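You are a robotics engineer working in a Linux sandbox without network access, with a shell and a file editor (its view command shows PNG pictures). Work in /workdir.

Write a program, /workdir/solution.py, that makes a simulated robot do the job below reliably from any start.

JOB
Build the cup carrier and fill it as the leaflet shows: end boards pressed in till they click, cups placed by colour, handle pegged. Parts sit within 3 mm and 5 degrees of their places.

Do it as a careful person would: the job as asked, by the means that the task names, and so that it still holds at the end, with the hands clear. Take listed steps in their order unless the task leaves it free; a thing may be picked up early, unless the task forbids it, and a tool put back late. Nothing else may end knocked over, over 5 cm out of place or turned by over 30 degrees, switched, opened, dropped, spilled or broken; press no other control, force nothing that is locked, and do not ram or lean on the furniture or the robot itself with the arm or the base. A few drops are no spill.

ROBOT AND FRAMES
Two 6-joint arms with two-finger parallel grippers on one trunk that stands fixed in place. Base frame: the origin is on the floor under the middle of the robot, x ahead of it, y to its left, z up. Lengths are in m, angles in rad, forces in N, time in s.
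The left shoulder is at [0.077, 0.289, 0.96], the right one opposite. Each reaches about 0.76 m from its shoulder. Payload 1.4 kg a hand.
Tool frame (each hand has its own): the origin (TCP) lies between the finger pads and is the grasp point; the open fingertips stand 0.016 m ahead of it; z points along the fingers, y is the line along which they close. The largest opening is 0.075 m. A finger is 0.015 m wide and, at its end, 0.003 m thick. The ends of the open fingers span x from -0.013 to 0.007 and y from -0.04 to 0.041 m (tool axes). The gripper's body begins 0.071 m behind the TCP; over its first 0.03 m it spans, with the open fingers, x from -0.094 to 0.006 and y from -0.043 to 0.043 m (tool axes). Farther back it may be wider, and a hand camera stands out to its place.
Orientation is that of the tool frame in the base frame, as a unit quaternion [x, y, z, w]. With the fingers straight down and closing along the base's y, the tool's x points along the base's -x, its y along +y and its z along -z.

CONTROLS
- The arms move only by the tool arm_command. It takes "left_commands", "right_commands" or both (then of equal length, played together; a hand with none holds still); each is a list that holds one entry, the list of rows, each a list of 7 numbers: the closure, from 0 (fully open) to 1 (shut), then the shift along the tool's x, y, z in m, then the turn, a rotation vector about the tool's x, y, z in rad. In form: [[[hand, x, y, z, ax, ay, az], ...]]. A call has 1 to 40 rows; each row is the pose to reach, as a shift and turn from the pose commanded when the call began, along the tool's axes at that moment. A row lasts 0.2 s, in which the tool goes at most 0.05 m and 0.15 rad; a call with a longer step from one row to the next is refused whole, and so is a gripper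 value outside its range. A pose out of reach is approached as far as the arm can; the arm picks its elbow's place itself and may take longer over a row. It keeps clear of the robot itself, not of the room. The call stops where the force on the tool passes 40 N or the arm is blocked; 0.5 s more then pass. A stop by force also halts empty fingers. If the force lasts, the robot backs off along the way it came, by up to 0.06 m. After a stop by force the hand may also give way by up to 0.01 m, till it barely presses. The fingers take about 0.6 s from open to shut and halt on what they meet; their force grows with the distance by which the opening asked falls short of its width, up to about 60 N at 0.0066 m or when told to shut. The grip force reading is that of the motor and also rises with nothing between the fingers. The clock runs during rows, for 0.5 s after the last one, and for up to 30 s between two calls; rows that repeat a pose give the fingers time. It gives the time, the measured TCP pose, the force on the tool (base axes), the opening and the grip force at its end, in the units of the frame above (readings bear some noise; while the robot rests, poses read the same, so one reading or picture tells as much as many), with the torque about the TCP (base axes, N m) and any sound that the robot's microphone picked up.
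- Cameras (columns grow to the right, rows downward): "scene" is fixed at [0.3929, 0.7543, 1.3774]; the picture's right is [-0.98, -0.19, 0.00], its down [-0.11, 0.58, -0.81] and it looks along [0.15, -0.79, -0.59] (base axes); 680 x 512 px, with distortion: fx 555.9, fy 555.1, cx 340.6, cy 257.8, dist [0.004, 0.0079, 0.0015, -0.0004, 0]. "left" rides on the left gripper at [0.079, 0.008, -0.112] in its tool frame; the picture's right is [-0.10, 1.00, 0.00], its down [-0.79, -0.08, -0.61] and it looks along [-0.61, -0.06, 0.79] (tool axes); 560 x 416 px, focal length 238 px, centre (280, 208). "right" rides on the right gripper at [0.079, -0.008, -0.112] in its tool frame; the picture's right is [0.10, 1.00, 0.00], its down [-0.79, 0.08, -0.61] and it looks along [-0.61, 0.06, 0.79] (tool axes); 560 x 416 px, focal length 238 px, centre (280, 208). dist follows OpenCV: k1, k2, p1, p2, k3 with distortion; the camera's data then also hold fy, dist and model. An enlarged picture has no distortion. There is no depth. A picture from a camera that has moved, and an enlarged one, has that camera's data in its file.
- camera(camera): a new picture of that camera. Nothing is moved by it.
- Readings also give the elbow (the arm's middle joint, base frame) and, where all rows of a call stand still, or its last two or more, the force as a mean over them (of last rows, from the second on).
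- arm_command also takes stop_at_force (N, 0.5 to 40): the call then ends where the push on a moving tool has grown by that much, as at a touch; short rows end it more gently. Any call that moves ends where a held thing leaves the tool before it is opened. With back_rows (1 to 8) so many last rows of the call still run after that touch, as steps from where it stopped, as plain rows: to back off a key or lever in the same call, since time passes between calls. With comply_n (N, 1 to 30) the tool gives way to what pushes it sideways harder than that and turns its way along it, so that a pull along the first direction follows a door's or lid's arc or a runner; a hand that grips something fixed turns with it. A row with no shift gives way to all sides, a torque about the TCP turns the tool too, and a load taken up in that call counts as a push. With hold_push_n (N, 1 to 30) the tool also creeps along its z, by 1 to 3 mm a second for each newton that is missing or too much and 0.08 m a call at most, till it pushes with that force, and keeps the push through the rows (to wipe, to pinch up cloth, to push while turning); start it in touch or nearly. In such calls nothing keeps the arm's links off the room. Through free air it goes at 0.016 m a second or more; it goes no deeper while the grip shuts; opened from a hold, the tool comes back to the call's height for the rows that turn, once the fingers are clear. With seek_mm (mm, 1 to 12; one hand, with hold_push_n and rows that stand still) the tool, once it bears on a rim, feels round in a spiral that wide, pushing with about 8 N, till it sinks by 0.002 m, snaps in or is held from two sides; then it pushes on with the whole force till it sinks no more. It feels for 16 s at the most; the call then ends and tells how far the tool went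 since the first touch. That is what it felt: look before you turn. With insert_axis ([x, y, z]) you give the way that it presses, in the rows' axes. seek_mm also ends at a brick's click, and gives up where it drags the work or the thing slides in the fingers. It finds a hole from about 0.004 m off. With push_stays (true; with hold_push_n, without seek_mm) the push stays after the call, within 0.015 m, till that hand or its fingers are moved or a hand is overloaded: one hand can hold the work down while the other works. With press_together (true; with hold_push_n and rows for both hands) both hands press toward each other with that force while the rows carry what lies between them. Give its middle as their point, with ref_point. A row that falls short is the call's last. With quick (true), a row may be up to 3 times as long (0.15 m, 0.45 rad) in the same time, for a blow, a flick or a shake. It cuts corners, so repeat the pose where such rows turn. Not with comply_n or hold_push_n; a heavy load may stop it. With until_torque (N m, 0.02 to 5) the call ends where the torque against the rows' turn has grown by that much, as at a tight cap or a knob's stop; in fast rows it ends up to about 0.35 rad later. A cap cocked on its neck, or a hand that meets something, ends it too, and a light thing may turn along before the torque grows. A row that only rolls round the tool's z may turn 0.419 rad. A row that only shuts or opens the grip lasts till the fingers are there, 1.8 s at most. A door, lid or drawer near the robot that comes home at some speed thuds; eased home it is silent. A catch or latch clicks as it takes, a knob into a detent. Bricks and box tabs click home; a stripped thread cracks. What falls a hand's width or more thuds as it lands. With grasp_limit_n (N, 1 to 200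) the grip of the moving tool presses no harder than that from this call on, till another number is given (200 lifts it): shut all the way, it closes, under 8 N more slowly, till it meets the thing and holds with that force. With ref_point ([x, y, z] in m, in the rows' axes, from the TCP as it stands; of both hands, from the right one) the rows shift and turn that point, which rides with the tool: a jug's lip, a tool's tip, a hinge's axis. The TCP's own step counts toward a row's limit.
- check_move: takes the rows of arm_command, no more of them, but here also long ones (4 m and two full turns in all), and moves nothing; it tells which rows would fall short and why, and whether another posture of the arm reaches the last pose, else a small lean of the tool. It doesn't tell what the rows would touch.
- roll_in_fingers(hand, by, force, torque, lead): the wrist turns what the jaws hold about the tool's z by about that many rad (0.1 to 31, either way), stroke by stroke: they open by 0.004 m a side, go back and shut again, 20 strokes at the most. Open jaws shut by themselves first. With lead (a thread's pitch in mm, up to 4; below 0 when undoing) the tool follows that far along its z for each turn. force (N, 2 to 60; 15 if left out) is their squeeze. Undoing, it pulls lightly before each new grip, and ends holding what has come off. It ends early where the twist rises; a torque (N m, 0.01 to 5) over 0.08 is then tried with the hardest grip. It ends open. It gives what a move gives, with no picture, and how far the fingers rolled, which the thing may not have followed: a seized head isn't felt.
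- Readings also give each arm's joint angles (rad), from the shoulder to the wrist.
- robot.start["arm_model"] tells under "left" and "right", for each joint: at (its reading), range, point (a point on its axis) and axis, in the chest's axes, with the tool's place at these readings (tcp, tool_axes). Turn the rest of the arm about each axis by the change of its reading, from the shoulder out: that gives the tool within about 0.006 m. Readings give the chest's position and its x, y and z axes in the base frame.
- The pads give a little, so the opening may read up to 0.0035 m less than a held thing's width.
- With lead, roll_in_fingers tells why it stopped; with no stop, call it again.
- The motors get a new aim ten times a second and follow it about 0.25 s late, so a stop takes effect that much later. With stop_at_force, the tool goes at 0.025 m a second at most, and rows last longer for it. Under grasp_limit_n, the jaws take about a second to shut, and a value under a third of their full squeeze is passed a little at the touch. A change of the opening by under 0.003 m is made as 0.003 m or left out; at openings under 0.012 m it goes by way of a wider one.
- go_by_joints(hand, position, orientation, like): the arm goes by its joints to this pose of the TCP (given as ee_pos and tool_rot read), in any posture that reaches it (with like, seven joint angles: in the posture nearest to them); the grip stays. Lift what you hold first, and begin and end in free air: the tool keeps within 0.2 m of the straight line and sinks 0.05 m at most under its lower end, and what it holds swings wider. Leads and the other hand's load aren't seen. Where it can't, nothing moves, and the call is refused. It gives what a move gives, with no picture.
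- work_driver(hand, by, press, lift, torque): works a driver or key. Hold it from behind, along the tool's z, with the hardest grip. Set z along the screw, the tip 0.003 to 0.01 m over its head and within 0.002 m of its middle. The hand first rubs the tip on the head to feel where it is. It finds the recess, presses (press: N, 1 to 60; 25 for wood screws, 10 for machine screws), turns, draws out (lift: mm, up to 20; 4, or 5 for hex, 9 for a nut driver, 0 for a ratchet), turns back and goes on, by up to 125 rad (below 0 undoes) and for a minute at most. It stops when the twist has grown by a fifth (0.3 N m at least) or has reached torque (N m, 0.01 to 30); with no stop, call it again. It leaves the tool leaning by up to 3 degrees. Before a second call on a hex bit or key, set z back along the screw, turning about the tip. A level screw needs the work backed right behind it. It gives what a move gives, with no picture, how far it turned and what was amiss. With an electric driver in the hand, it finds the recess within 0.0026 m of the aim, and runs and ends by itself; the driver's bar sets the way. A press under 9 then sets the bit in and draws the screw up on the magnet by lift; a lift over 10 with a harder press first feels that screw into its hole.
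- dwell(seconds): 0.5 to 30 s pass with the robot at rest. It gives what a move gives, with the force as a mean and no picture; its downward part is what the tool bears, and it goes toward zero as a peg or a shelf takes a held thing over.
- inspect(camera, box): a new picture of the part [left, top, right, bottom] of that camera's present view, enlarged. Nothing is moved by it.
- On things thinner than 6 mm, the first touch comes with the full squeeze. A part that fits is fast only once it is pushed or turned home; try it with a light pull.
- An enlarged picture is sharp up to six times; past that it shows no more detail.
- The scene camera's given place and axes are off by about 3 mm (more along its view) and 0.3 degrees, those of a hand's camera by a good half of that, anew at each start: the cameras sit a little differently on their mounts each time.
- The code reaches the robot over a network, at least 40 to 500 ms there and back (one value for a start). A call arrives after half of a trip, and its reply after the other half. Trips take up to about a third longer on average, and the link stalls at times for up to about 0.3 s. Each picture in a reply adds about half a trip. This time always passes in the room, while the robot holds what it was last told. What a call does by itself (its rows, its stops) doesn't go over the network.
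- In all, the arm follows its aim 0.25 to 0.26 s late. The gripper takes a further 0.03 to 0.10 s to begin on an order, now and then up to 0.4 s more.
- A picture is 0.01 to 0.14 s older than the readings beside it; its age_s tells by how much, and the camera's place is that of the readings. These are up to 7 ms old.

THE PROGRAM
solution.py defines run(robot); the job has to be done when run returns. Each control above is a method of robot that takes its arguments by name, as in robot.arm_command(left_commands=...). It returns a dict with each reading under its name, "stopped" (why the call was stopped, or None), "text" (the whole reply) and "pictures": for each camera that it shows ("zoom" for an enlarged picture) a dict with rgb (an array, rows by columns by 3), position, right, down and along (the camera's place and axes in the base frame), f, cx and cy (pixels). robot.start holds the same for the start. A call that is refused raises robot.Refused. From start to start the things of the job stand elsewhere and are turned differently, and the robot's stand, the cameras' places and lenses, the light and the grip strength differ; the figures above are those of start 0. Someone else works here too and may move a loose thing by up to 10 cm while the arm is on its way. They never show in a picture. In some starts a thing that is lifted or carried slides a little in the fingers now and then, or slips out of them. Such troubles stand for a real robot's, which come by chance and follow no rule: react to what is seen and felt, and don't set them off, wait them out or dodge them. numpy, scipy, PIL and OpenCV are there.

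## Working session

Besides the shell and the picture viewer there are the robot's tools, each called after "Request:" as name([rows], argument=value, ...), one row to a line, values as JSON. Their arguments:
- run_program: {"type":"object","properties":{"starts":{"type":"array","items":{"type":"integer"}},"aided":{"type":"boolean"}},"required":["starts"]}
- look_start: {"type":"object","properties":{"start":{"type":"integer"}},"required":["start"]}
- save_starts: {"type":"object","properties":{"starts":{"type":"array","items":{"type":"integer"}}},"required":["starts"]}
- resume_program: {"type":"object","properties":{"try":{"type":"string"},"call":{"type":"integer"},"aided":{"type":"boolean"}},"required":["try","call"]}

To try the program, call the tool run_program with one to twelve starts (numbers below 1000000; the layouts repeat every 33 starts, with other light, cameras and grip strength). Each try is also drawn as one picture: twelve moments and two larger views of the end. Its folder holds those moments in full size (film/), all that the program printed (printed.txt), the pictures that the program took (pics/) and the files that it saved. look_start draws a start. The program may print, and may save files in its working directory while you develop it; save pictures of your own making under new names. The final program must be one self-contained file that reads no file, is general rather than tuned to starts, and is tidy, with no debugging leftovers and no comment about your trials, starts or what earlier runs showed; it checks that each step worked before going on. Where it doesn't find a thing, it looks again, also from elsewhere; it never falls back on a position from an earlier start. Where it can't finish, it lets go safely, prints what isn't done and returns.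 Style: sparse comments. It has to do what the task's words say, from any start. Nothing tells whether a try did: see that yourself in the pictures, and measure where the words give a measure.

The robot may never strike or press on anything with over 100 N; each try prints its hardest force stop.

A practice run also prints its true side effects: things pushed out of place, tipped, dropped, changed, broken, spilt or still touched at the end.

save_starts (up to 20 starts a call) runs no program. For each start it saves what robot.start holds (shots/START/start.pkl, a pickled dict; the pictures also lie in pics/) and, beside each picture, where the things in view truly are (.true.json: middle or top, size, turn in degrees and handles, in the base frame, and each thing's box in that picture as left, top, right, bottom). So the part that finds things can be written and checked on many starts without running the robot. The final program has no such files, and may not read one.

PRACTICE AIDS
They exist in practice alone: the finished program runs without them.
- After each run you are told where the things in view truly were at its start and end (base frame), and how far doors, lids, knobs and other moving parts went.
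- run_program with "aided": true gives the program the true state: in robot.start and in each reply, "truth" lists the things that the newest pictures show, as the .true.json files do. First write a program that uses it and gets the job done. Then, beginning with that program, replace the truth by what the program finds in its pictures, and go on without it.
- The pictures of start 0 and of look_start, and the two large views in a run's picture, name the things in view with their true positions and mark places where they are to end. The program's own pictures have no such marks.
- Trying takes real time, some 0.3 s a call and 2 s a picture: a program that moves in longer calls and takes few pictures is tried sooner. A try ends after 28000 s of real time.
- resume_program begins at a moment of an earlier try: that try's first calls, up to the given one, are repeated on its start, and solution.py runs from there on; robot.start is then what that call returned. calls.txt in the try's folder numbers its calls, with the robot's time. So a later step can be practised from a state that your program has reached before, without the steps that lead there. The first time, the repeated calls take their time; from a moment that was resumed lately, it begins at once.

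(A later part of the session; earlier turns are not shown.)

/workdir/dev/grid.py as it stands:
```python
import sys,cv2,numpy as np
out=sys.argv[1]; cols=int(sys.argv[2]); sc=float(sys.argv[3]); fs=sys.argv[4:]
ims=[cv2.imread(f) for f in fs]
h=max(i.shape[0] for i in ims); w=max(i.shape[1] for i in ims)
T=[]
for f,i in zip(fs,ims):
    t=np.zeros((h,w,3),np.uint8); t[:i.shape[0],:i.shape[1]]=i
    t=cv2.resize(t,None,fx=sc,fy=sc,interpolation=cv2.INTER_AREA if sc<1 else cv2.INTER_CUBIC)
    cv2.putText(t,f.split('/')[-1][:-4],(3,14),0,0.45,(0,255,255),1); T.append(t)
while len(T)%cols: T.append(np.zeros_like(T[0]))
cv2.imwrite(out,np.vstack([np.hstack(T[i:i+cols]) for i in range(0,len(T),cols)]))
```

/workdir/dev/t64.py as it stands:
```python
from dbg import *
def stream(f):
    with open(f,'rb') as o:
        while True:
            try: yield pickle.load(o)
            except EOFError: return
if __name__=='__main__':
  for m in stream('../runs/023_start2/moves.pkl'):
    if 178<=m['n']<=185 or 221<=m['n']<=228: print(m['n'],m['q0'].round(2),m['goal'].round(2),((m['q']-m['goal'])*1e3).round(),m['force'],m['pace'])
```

```bash
cd /workdir/dev
python t74.py 031; for s in 62 63 61; do echo == $s; tail -22 ../runs/031_start$s/log.txt | cut -c1-170 | sed 's/  */ /g' | grep -v "travel\|watch\|fallen"; done
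```

```text
031_start1 g1.5/1.4 g0.8/1.3 w0.9/1.0 w1.8/1.2 b1.4/1.7 b1.0/0.4 bar1.2/1.4 peg1.6/1.5t1 peg0.8/1.2t2
031_start4 g1.7/2.1 g0.5/1.0 w1.2/0.8 w0.2/0.6 b0.5/0.3 b1.6/1.0 bar1.0/0.8 peg0.8/0.6t2 peg0.9/1.0
031_start21 g1.6/1.1 g1.0/0.7 w1.5/1.6 w2.0/1.4 b0.6/1.0 b0.6/0.2
031_start39 g1.5/1.0 g0.7/1.5 w0.8/0.7 w1.1/0.7 b1.2/0.8 b0.4/1.2 bar1.2/0.3 peg0.4/0.4t1 peg0.7/0.6
031_start40 g1.2/1.5 g0.5/0.2 w1.2/0.6 w1.2/0.7 b1.1/0.7 b1.6/0.6 bar1.3/1.4 peg1.4/1.2 peg0.5/1.3t2
031_start47 g1.0/2.2 g0.6/0.8 w1.6/1.2 w0.4/0.5 b2.1/3.2 b1.1/0.5 bar0.3/1.2 peg1.6/1.8t3 peg0.8/2.1t3
031_start59 g2.1/1.9 g1.6/1.8 w1.4/1.6 w1.4/1.3 b0.3/0.6 b1.1/0.9 bar1.3/1.6 peg1.2/1.1 peg2.2/1.8
031_start61 
031_start62 
031_start63 
031_start64 g1.6/1.5 g1.0/1.2 w0.8/0.8 w1.0/0.4 b2.2/1.7 b1.2/0.9 bar0.7/0.6 peg1.5/1.2t2 peg1.0/0.7t2
031_start65 b0.9/1.2 ard0.9/44.5 ard0.7/44.5 ard1.2/44.5 g1.2/1.5 ard1.1/44.5
== 62
128 226s at [ 0.4 0.7 0.7 -0. 0.3 0.1]
129 228s shut 0.0049 [ 0.4 0.6 0.8 -0. 0.3 0.1]
131 233s reply left stopped in row 4 (left hand): the held thing left the tool; the commanded pose is now the measured one
131 233s UPSET the long slat slipped out of the left hand
131 233s checkpoint
135 237s again long slat 1 0.0 [0.5826 0.2256 0.8303]
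138 243s again long slat 2 0.0 [0.5826 0.2256 0.8303]
140 247s again long slat 3 0.0 [0.5826 0.2256 0.8303]
140 247s combed 0.81 [576.1 200.2 733. 90. 0.9 0.9]
143 259s again long slat 4 0.0 [0.5826 0.2256 0.8303]
146 265s again long slat 5 0.0 [0.5826 0.2256 0.8303]
146 265s combed 0.78 [576.5 198.9 733. 90. 0.7 0.7]
148 284s end 442 61
== 63
184 311s at [-0.2 0.5 -1.1 -0.2 -0.3 0.1]
185 313s shut 0.0068 [-0.1 0.5 -1. -0.2 -0.3 0.1]
187 319s reply left stopped in row 7 (left hand): the held thing left the tool; the commanded pose is now the measured one
187 319s UPSET the cross slat slipped out of the left hand
187 319s checkpoint
191 323s again cross slat 1 0.63 [0.709 0.2881 0.751 ]
195 331s again cross slat 2 0.5 [0.5187 0.3163 0.751 ]
197 334s again cross slat 3 0.55 [0.5177 0.3166 0.751 ]
197 334s combed 0.85 [517.8 315.4 761.1 22.1 71.4 131.5]
199 346s again cross slat 4 0.55 [0.5177 0.3166 0.751 ]
203 356s again cross slat 5 0.51 [0.5259 0.3205 0.751 ]
203 356s combed 0.86 [519.7 313.7 760. -54.8 16.8 -30.1]
205 378s end 553 78
== 61
174 299s again cross slat 2 0.4 [0.2972 0.3224 0.751 ]
176 304s again cross slat 3 0.48 [0.2835 0.3303 0.751 ]
176 304s combed 0.83 [299.3 322.7 761. -54.4 10.8 -14.6]
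179 316s again cross slat 4 0.38 [0.2996 0.3203 0.751 ]
181 323s again cross slat 5 0.38 [0.2996 0.3203 0.751 ]
181 323s combed 0.83 [298.6 321.9 759.9 11.7 79.7 143.4]
181 323s SALVAGE cross slat 2 left [ 40. -16. 21. 0. 127.3 127.3] 0.004565757336997283 5.127405242408909
184 338s look [1.7] [0.78] 24 [-0.5 -0.6 0.8 -0.8 -0.4 -0.2] [1.2, 1.2] 0.86 [0.86]
186 339s look [1.9] [0.8] 13 [-0.3 -0.5 -0.5 -0.4 -0.1 -0.1] [1.24, 1.24] 0.88 [0.88]
187 342s at [ 0.6 0.8 -6.1 -0. -0.5 0.7]
188 344s shut 0.0 [ 1. 2.6 -2.9 -0.9 -0.2 0.6]
191 349s UPSET the cross slat was missed
191 349s checkpoint
194 362s end 541 82
```

```bash
cd /workdir/dev; python grid.py v/a.png 3 0.9 ../runs/031_start62/look0140.jpg ../runs/031_start62/look0146.jpg ../runs/031_start63/look0197.jpg ../runs/031_start63/look0203.jpg ../runs/031_start61/look0181.jpg ../runs/031_start61/look0186.jpg; for s in 62 63 61; do ls ../runs/031_start$s | grep ck | tail -3 | xargs; done
```

```text
ck0091.pkl ck0120.pkl ck0131.pkl
ck0140.pkl ck0177.pkl ck0187.pkl
ck0158.pkl ck0167.pkl ck0191.pkl
```

View /workdir/dev/v/a.png

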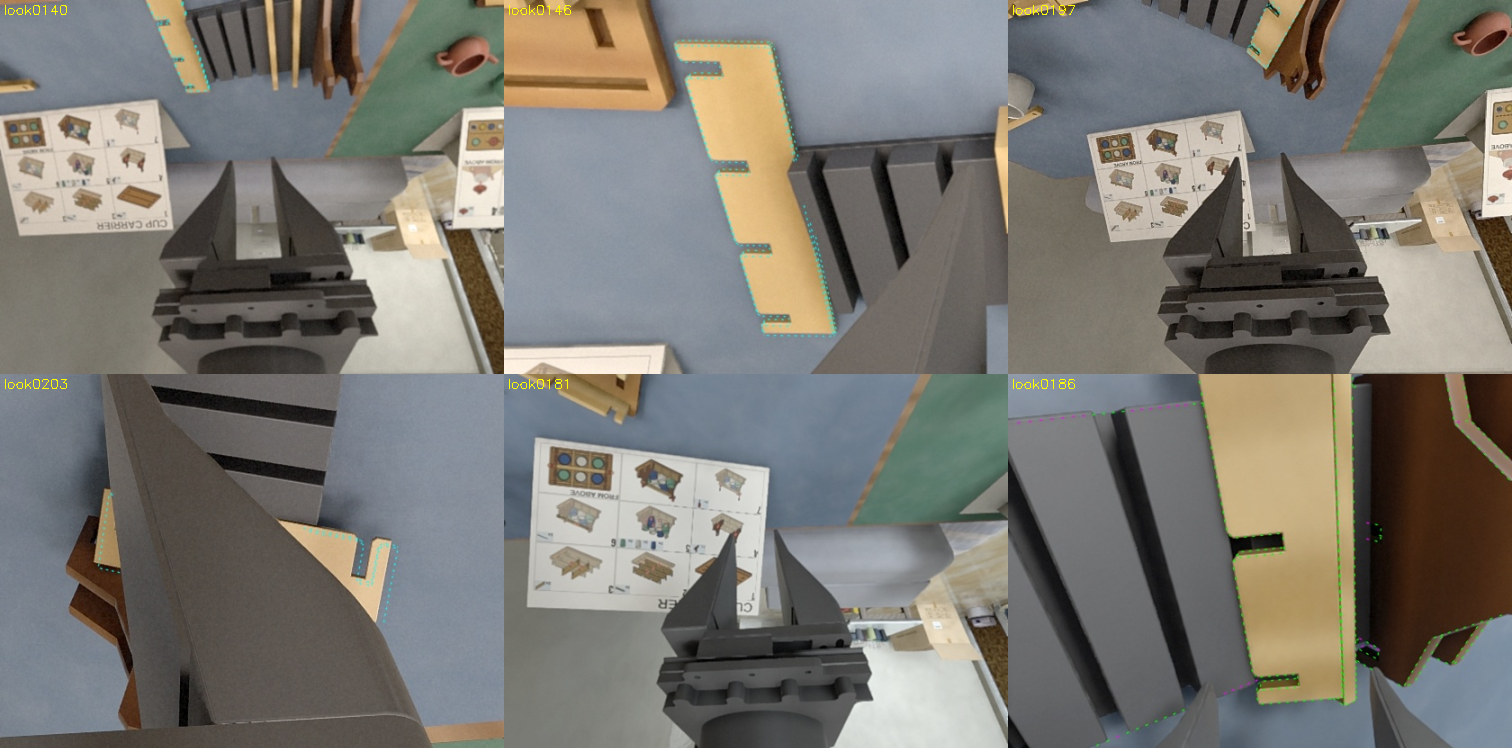

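```bash
cd /workdir; wc -l dev/src/*
```

```text
   108 dev/src/a_geom.py
   155 dev/src/b_shapes.py
   290 dev/src/c_vision.py
    56 dev/src/d_kin.py
   219 dev/src/e_find.py
   198 dev/src/f_hand.py
    76 dev/src/g_survey.py
    72 dev/src/h_stock.py
    71 dev/src/i_space.py
   197 dev/src/j_grasps.py
   257 dev/src/k_cell.py
   436 dev/src/l_handling.py
   479 dev/src/m_job.py
  2614 total
```

```bash
cd /workdir/dev/src; cat a_geom.py b_shapes.py d_kin.py i_space.py
```

```text
import itertools
import math
import re
from collections import Counter

import cv2
import numpy as np
from scipy import ndimage
from scipy.optimize import least_squares
from scipy.spatial import cKDTree
from scipy.spatial.transform import Rotation

MM = 1e-3
DEG = math.pi / 180
TABLE = 0.73
EX, EY, EZ = np.eye(3)
DOWN = np.diag([-1.0, 1.0, -1.0, 1.0])
norm, inv = np.linalg.norm, np.linalg.inv


class Failed(Exception):
    pass


class Upset(Failed):
    """A trouble that another go may mend; `lost` has to be looked for once it has come `patience` times."""

    def __init__(self, text, lost=None, patience=1):
        super().__init__(text)
        self.lost, self.patience = lost, patience


class Stopped(Upset):
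    pass


class Slid(Upset):
    pass


# ---------------------------------------------------------------- poses

def first(items):
    return items[0]


def ramp(x, lo, hi):
    return np.clip((x - lo) / (hi - lo), 0, 1)


def unit(v):
    return v / np.maximum(norm(v, axis=-1, keepdims=True), 1e-12)


def wrap(a, period=2 * math.pi):
    return (a + period / 2) % period - period / 2


def pose(p=(0, 0, 0), r=(0, 0, 0)):
    T = np.eye(4)
    T[:3, :3] = r if np.ndim(r) == 2 else cv2.Rodrigues(np.array(r, float))[0]
    T[:3, 3] = p
    return T


def shift(x=0.0, y=0.0, z=0.0):
    return pose((x, y, z))


def turn(x=0.0, y=0.0, z=0.0):
    return pose(r=(x, y, z))


def flat(x, y, yaw, z=TABLE):
    return pose((x, y, z), (0, 0, yaw))


def hanging(x, y, z, heading=0.0, lean=0.0, sway=0.0):
    """A tool pose with the fingers down; angles in degrees, a lean takes the fingertips toward the heading."""
    return flat(x, y, heading * DEG, z) @ turn(y=-lean * DEG) @ turn(x=sway * DEG) @ DOWN


def twist(T):
    return np.r_[T[:3, 3], Rotation.from_matrix(T[:3, :3]).as_rotvec()]


def untwist(d):
    return pose(d[:3], d[3:])


def apply(T, X):
    return np.asarray(X) @ T[:3, :3].T + T[:3, 3]


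def yaw_of(T):
    return math.atan2(T[1, 0], T[0, 0])


def levelled(T):
    return flat(*T[:2, 3], yaw_of(T))


def between(A, B, s):
    return A @ untwist(s * twist(inv(A) @ B))


def spread(xy, z, tilt, yaw):
    return np.array([xy * MM, xy * MM, z * MM, tilt * DEG, tilt * DEG, yaw * DEG])
# ---------------------------------------------------------------- shapes of the parts (drawn in mm)

def trapezoids(loops, normal):
    u = unit(np.cross(normal, np.eye(3)[np.argmin(np.abs(normal))]))
    v = np.cross(normal, u)
    a = np.vstack(loops)
    b = np.vstack([np.roll(loop, -1, 0) for loop in loops])
    ua, ub = a @ u, b @ u
    cuts = np.unique(np.round(ua, 4))
    out = []
    for lo, hi in zip(cuts, cuts[1:]):
        k = (ua - (lo + hi) / 2) * (ub - (lo + hi) / 2) < 0
        p, q = (a[k] + (b[k] - a[k]) * ((c - ua[k]) / (ub[k] - ua[k]))[:, None] for c in (lo, hi))
        order = np.argsort((p + q) @ v)
        out += [[p[i], q[i], q[j], p[j]] for i, j in zip(order[::2], order[1::2])]
    return out


def band(lower, upper):
    n = len(lower)
    return [[np.array([lower[i], lower[(i + 1) % n], upper[(i + 1) % n], upper[i]])] for i in range(n)]


def tube(rings):
    return [face for lower, upper in zip(rings, rings[1:]) for face in band(lower, upper)]


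def solid(rings, holes=(), pockets=()):
    """Faces of a body lofted through rings; holes run right through it, pockets open at its last ring."""
    faces = tube(rings)
    for h in (*holes, *pockets):
        faces += tube([ring[::-1] for ring in h])
    faces.append([rings[0][::-1]] + [h[0] for h in holes])
    faces.append([rings[-1]] + [h[-1][::-1] for h in (*holes, *pockets)])
    return faces + [[h[0]] for h in pockets]


class Shape:
    """A mesh: quads that hide things, and edges with the normals of their two faces."""

    def __init__(self, faces, hue=None, grain=4):
        self.hue = hue
        quads, normals, sides = [], [], {}
        for loops in faces:
            loops = [p[norm(p - np.roll(p, 1, 0), axis=1) > 1e-6] for p in loops]
            area = np.cross(loops[0], np.roll(loops[0], -1, 0)).sum(0) if len(loops[0]) > 2 else np.zeros(3)
            if norm(area) < 1e-6:
                continue
            n = unit(area)
            simple = len(loops) == 1 and len(loops[0]) <= 4
            parts = [loops[0][[0, 1, 2, -1]]] if simple else trapezoids(loops, n)
            quads += parts
            normals += [n] * len(parts)
            for p in loops:
                keys = [tuple(x) for x in np.round(p, 4)]
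                for a, b in zip(keys, keys[1:] + keys[:1]):
                    sides[a, b] = n
        edges = [(a, b, n, sides[b, a]) for (a, b), n in sides.items()
                 if a < b and (b, a) in sides and n @ sides[b, a] < 0.9995]
        self.a, self.b, self.n1, self.n2 = np.array(edges).transpose(1, 0, 2) * [[[MM]], [[MM]], [[1]], [[1]]]
        self.sharp = (self.n1 * self.n2).sum(1) < 0.87
        self.quads, self.normals = np.array(quads) * MM, np.array(normals)
        self.lo, self.hi = self.quads.min((0, 1)), self.quads.max((0, 1))
        self.centre, self.radius = (self.lo + self.hi) / 2, norm(self.hi - self.lo) / 2
        self.corners = np.array(list(itertools.product(*zip(self.lo, self.hi))))
        dots = np.vstack([scatter(quad, n, grain * MM) for quad, n in zip(self.quads, self.normals)])
        keep = np.unique(np.round(dots[:, :3] / (0.6 * grain * MM)), axis=0, return_index=True)[1]
        self.dots, self.facing = dots[keep, :3], dots[keep, 3:]


def scatter(quad, normal, gap):
    a, b, c, d = quad
    u = np.linspace(0, 1, int(max(norm(b - a), norm(c - d)) / gap) + 2)[:, None, None]
    v = np.linspace(0, 1, int(max(norm(d - a), norm(c - b)) / gap) + 2)[:, None]
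    X = ((a + u * (b - a)) * (1 - v) + (d + u * (c - d)) * v).reshape(-1, 3)
    return np.c_[X, np.tile(normal, (len(X), 1))]


def oblong(hx, hy, z, x=0, y=0, cut=0):
    pts = [(hx, cut - hy), (hx, hy - cut), (hx - cut, hy), (cut - hx, hy),
           (-hx, hy - cut), (-hx, cut - hy), (cut - hx, -hy), (hx - cut, -hy)]
    return np.array([(x + a, y + b, z) for a, b in (pts if cut else pts[1::2])], float)


def circle(r, z, x=0, n=32):
    a = np.arange(n) * 2 * math.pi / n
    return np.c_[x + r * np.cos(a), r * np.sin(a), np.full(n, float(z))]


def block(x0, x1, y0, y1, z0, z1):
    return solid([oblong((x1 - x0) / 2, (y1 - y0) / 2, z, (x0 + x1) / 2, (y0 + y1) / 2) for z in (z0, z1)])


def plate(half, thick, holes=()):
    """An upright board along x from the right half of its outline: rows of (x, z, bevel, up)."""
    half = np.array([(*p, 0, 0)[:4] for p in half], float)
    x, z, bevel, up = np.vstack([half, half[::-1] * [-1, 1, 1, 1]]).T
    face = z - bevel * up
    rings = [np.c_[x, y + 0 * x, h] for y, h in
             ((thick / 2, face), (thick / 2 - bevel, z), (bevel - thick / 2, z), (-thick / 2, face))]
    return solid(rings, holes)


def notch(x, width, mouth, root, cut, bevel=0):
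    up = 1 if mouth > root else -1
    h = up * width / 2
    pts = [(x + h + up * cut, mouth, bevel, up), (x + h, mouth - up * cut), (x + h, root),
           (x - h, root), (x - h, mouth - up * cut), (x - h - up * cut, mouth, bevel, up)]
    return [p for p in pts if p[0] > 0]


def window(hx, hz, z, y):
    return oblong(hx, hz, 0, 0, z)[:, [0, 2, 1]] + [0, y, 0]


def pocket(hx, hy, x, y, cut):
    return [oblong(hx, hy, 6, x, y), oblong(hx, hy, 14 - cut, x, y), oblong(hx + cut, hy + cut, 14, x, y)]


PITCH = 62
HOLE_Z = 122
PEG_X = 107
END_EDGE = [(74, 50), (40, 66), (18.5, 100), (18.5, 131), (11.5, 138)]
CUP_WALL = [(18.6, 0), (21.7, 8), (23.5, 36), (24.4, 72), (21.3, 72), (0.1, 8)]

BASE = Shape(solid([oblong(116, 77, z, cut=5) for z in (0, 14)], pockets=(
    [pocket(107.5, 3.4, 0, y, 1) for y in (-PITCH, 0, PITCH)]
    + [pocket(4.3, 10.3, x, y, 1) for x in (-93, 93) for y in (-31, 31)])), 'wood')
LONG = Shape(plate([(106, 0, 1, -1), (107, 1), (107, 50, 1, 1)] + notch(93, 9, 50, 29, 2, 1)
                   + notch(31, 9, 50, 29, 2, 1), 6), 'wood')
CROSS = Shape(plate(notch(0, 7.2, 0, 21, 2) + notch(PITCH, 7.2, 0, 21, 2) + [(74, 0), (74, 42)], 8), 'wood')
END = Shape(plate(notch(0, 7.2, 8, 29, 2) + [(21, 8), (21, 1.5), (22.5, 0), (39.5, 0), (41, 1.5), (41, 8)]
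                  + notch(PITCH, 7.2, 8, 29, 2) + [(74, 8)] + END_EDGE, 8,
                  [[window(7.5 + c, 8.6 + c, HOLE_Z, y) for c, y in ((1.2, 4), (0, 2.8), (0, -2.8), (1.2, -4))]]),
            'wood')
BAR = Shape(solid([oblong(122, 7, z, cut=2.5) for z in (-8, 8)],
                  [[circle(r, z, x, 16) for r, z in ((3.3, -8), (3.3, 7.5), (3.8, 8))] for x in (-PEG_X, PEG_X)]), 'wood')
PEG = Shape(solid([circle(r, z, n=24) for r, z in
                   ((1.8, -24), (3, -21.5), (3, 0), (6.8, 0), (6.8, 22.5), (4.9, 25))]), 'red')
CUPS = {hue: Shape(solid([circle(r, z) for r, z in CUP_WALL]), hue) for hue in ('blue', 'white', 'green')}
RACK = Shape(block(-56, 56, -125, 125, 0, 20), 'dark')
LEAFLET = Shape(solid([oblong(2, 210, 0, 2), oblong(2, 210, 265, 142)]), 'white', 8)
STAND = Shape(solid([oblong(50, 22, z) for z in (0, 30)],
                    [[circle(3.5, z, x, 12) for z in (0, 30)] for x in (-25, 25)]), 'wood')

# The finger, in tool axes: (height over the TCP, its back edge in x, its thickness).
FINGER_CUTS = [(-16, -5, 3), (0, -19, 6), (10, -29, 8), (30, -60, 16), (45, -96, 23), (62, -96, 25)]
FINGERS = [Shape(solid([oblong((6.5 - x) / 2, t / 2, -h, (6.5 + x) / 2, side * t / 2)
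                        for h, x, t in FINGER_CUTS[::-1]])) for side in (-1, 1)]
PALM = Shape(block(-96, 7, -44, 44, -90, -62) + solid([circle(32, z, -44, 8) for z in (-200, -90)]), grain=9)
BOOM = Shape(block(-15, 70, -14, 14, -128, -115) + block(66, 102, -26, 26, -140, -106), grain=9)
LIMBS = [Shape(block(-45, 45, -45, 45, -40, 300), grain=25), Shape(block(-40, 285, -40, 40, -20, 95), grain=25),
         Shape(block(-35, 42, -40, 40, -105, 38) + block(42, 100, -30, 30, -102, -25), grain=20)]
TRUNK = Shape(block(-100, 155, -390, 390, 795, 855) + block(-60, 20, -40, 40, 855, 1400)
              + block(0, 115, 245, 355, 855, 990) + block(0, 115, -355, -245, 855, 990), grain=15)
# ---------------------------------------------------------------- the arm's joints

Q_LOW = np.array([-2.583, -1.536, 0.035, -1.536, 0.035, -2.059])
Q_HIGH = np.array([3.019, 2.059, 3.054, 1.536, 3.107, 2.059])
UPPER_ARM, FOREARM, FOREARM_BEND = 0.264, math.hypot(0.245, 0.06), math.atan2(0.06, 0.245)
WRIST_LINK, WRIST = 0.074, np.array([-0.044, 0.0, -0.1663])


def links(side, q):
    """The frames of the six joints and the tool's pose; side is 1 for the left arm, -1 for the right."""
    steps = [(shift(0.06, 0.3 * side, 0.96), turn(z=-side * q[0])), (shift(x=0.02), turn(y=q[1])),
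             (shift(z=UPPER_ARM), turn(y=q[2] - math.pi / 2)), (shift(0.245, 0, 0.06), turn(y=q[3] - math.pi / 2)),
             (shift(z=-WRIST_LINK), turn(x=side * (q[4] - math.pi / 2))), (np.eye(4), turn(z=side * q[5]))]
    frames = list(itertools.accumulate((a @ b for a, b in steps), np.matmul))
    return frames + [frames[-1] @ DOWN @ pose(-WRIST)]


def forward(side, q):
    return links(side, q)[-1]


def joint_rates(side, q):
    frames = links(side, q)
    axes = np.array([sign * F[:3, k] for F, k, sign in zip(frames, (2, 1, 1, 1, 0, 2), (-side, 1, 1, 1, side, side))])
    arms = frames[-1][:3, 3] - np.array([F[:3, 3] for F in frames[:6]])
    return np.r_[np.cross(axes, arms).T, axes.T]


def off_shelf(x, z):
    """The distance from the shelf on which the arms stand."""
    return np.hypot(np.maximum(x - 0.162, 0), np.maximum(z - 0.86, 0))


def backward(side, T, offsets=0.0):
    """Joint angles (elbow up) for one pose or a stack of poses, and how far they stay inside their limits."""
    R = T[..., :3, :3]
    x, y, z = np.moveaxis(T[..., :3, 3] + R @ WRIST - [0.06, 0.3 * side, 0.96], -1, 0)
    az = np.arctan2(y, x)
    c, s = np.cos(az)[..., None], np.sin(az)[..., None]
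    M = R @ DOWN[:3, :3]
    radial, sideways, up = c * M[..., 0, :] + s * M[..., 1, :], c * M[..., 1, :] - s * M[..., 0, :], M[..., 2, :]
    pitch = np.arctan2(radial[..., 2], up[..., 2])
    r, h = np.hypot(x, y) - 0.02 + WRIST_LINK * np.sin(pitch), z + WRIST_LINK * np.cos(pitch)
    cos_elbow = (r * r + h * h - UPPER_ARM ** 2 - FOREARM ** 2) / (2 * UPPER_ARM * FOREARM)
    elbow = np.arccos(np.clip(cos_elbow, -1, 1))
    q2 = np.arctan2(r, h) - np.arctan2(FOREARM * np.sin(elbow), UPPER_ARM + FOREARM * np.cos(elbow))
    q3 = elbow + FOREARM_BEND
    true = np.stack([-side * az, q2, q3, pitch + math.pi - q2 - q3,
                     math.pi / 2 - side * np.arcsin(np.clip(sideways[..., 2], -1, 1)),
                     side * np.arctan2(sideways[..., 0], sideways[..., 1])], -1)
    q = true - offsets
    inside = np.minimum(np.minimum(q, true) - Q_LOW, Q_HIGH - np.maximum(q, true)).min(-1)
    palm = T[..., :3, 3] + R @ [-0.044, 0, -0.07]
    room = np.minimum.reduce([off_shelf(0.06 + (r + 0.02) * c[..., 0], 0.96 + h) - 0.048,
                              off_shelf(0.06 + x, 0.96 + z) - 0.04, off_shelf(palm[..., 0], palm[..., 2]) - 0.045])
    return q, np.minimum.reduce([inside, 3 * (0.97 - cos_elbow), 10 * room])
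# ---------------------------------------------------------------- where a hand can go

FAR_OFF = 0.03
TIGHT = 3.5 * MM


class Space:
    """How far a hand, with what it carries, stays from the things, the table and the rest of the robot."""

    def __init__(self, hand, things, other=None):
        self.hand, self.shyness = hand, 0.035
        self.things = tree_of(*(n.dots() for n in things))
        self.other = other and tree_of(*(n.dots() for n in other.body))
        self.trunk = tree_of(TRUNK.dots)

    def arm(self, q):
        return np.vstack([apply(T, s.dots) for s, T in zip(LIMBS, self.hand.limbs_at(q))])

    def apart(self, q, hull):
        """How much farther from the other arm this one is than it has to be."""
        return min(nearest(self.other, apply(self.hand.pose_at(q), hull[::3]), self.shyness),
                   nearest(self.other, self.arm(q), max(self.shyness, 0.025)))

    def gap(self, q, hull, floor=TABLE):
        X, arm = apply(self.hand.pose_at(q), hull), self.arm(q)
        return min(X[:, 2].min() - floor, nearest(self.things, X), nearest(self.things, arm),
                   nearest(self.trunk, np.vstack([X[::3], arm[-len(LIMBS[2].dots):]]), 0.014),
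                   self.apart(q, hull) if self.other else FAR_OFF)

    def passes(self, path, hull, least):
        legs = [np.linspace(a, b, int(abs(b - a) @ [30, 30, 25, 18, 15, 8]) + 2) for a, b in zip(path, path[1:])]
        return all(self.gap(q, hull) >= least for q in sorted(np.vstack([path[0], *legs]), key=lambda q: q[1] * 977 % 1))


def tree_of(*clouds):
    return cKDTree(np.vstack(clouds), balanced_tree=False, compact_nodes=False)


def nearest(tree, X, margin=0.0):
    bound = FAR_OFF + margin
    for points in (X[::13], X):
        bound = min(bound, tree.query(points, distance_upper_bound=bound)[0].min())
    return bound - margin


def raised(hand, q, height):
    """Joint angles that take the tool straight up, or as nearly so as the wrist allows."""
    T = shift(z=height) @ hand.pose_at(q)
    outward = np.cross(unit((T[:3, 3] - hand.limbs_at(q)[0][:3, 3]) * [1, 1, 0]), EZ)
    tilts = [pose(T[:3, 3], pose(r=outward * a)[:3, :3] @ T[:3, :3]) for a in np.arange(0, 0.9, 0.03)]
    joints, margin = hand.joints_for(np.array(tilts))
    return joints[np.argmax(margin > 0.03)] if margin.max() > 0.03 else q


def route(space, start, goal, hull, margins=(0.025, 0.015, 0.008)):
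    """A clear way as up to three legs of joint-space stations (up, across, down), or None."""
    random, gaps = np.random.default_rng(0), [space.gap(q, hull) for q in (start, goal)]
    columns = [[q] + [raised(space.hand, q, h) for h in (0.035, 0.07, 0.11, 0.15, 0.2)] for q in (start, goal)]
    for least in margins:
        if space.passes([start, goal], hull, least if min(gaps) > least else 0.012):
            return [], [goal], []
        ups, downs = ([column[:k + 1] for k, q in enumerate(column) if space.gap(q, hull) >= least
                       and space.passes(column[:k + 1], hull, min(0.6 * gap, gap - 2 * MM, least))]
                      for column, gap in zip(columns, gaps))
        pairs = sorted(itertools.product(ups, downs), key=lambda p: len(p[0]) + len(p[1]))
        for k, (up, down) in enumerate(pairs + pairs[::-1][:3] * 12):
            via = (up[-1] + down[-1]) / 2 + (k >= len(pairs)) * random.normal([0, -0.3, 0, 0.1, 0, 0], 0.25)
            across = [np.clip(via, Q_LOW + 0.03, Q_HIGH - 0.03), down[-1]]
            if space.passes([up[-1], *across], hull, least):
                return up[1:], across, down[-2::-1]
    return None
```

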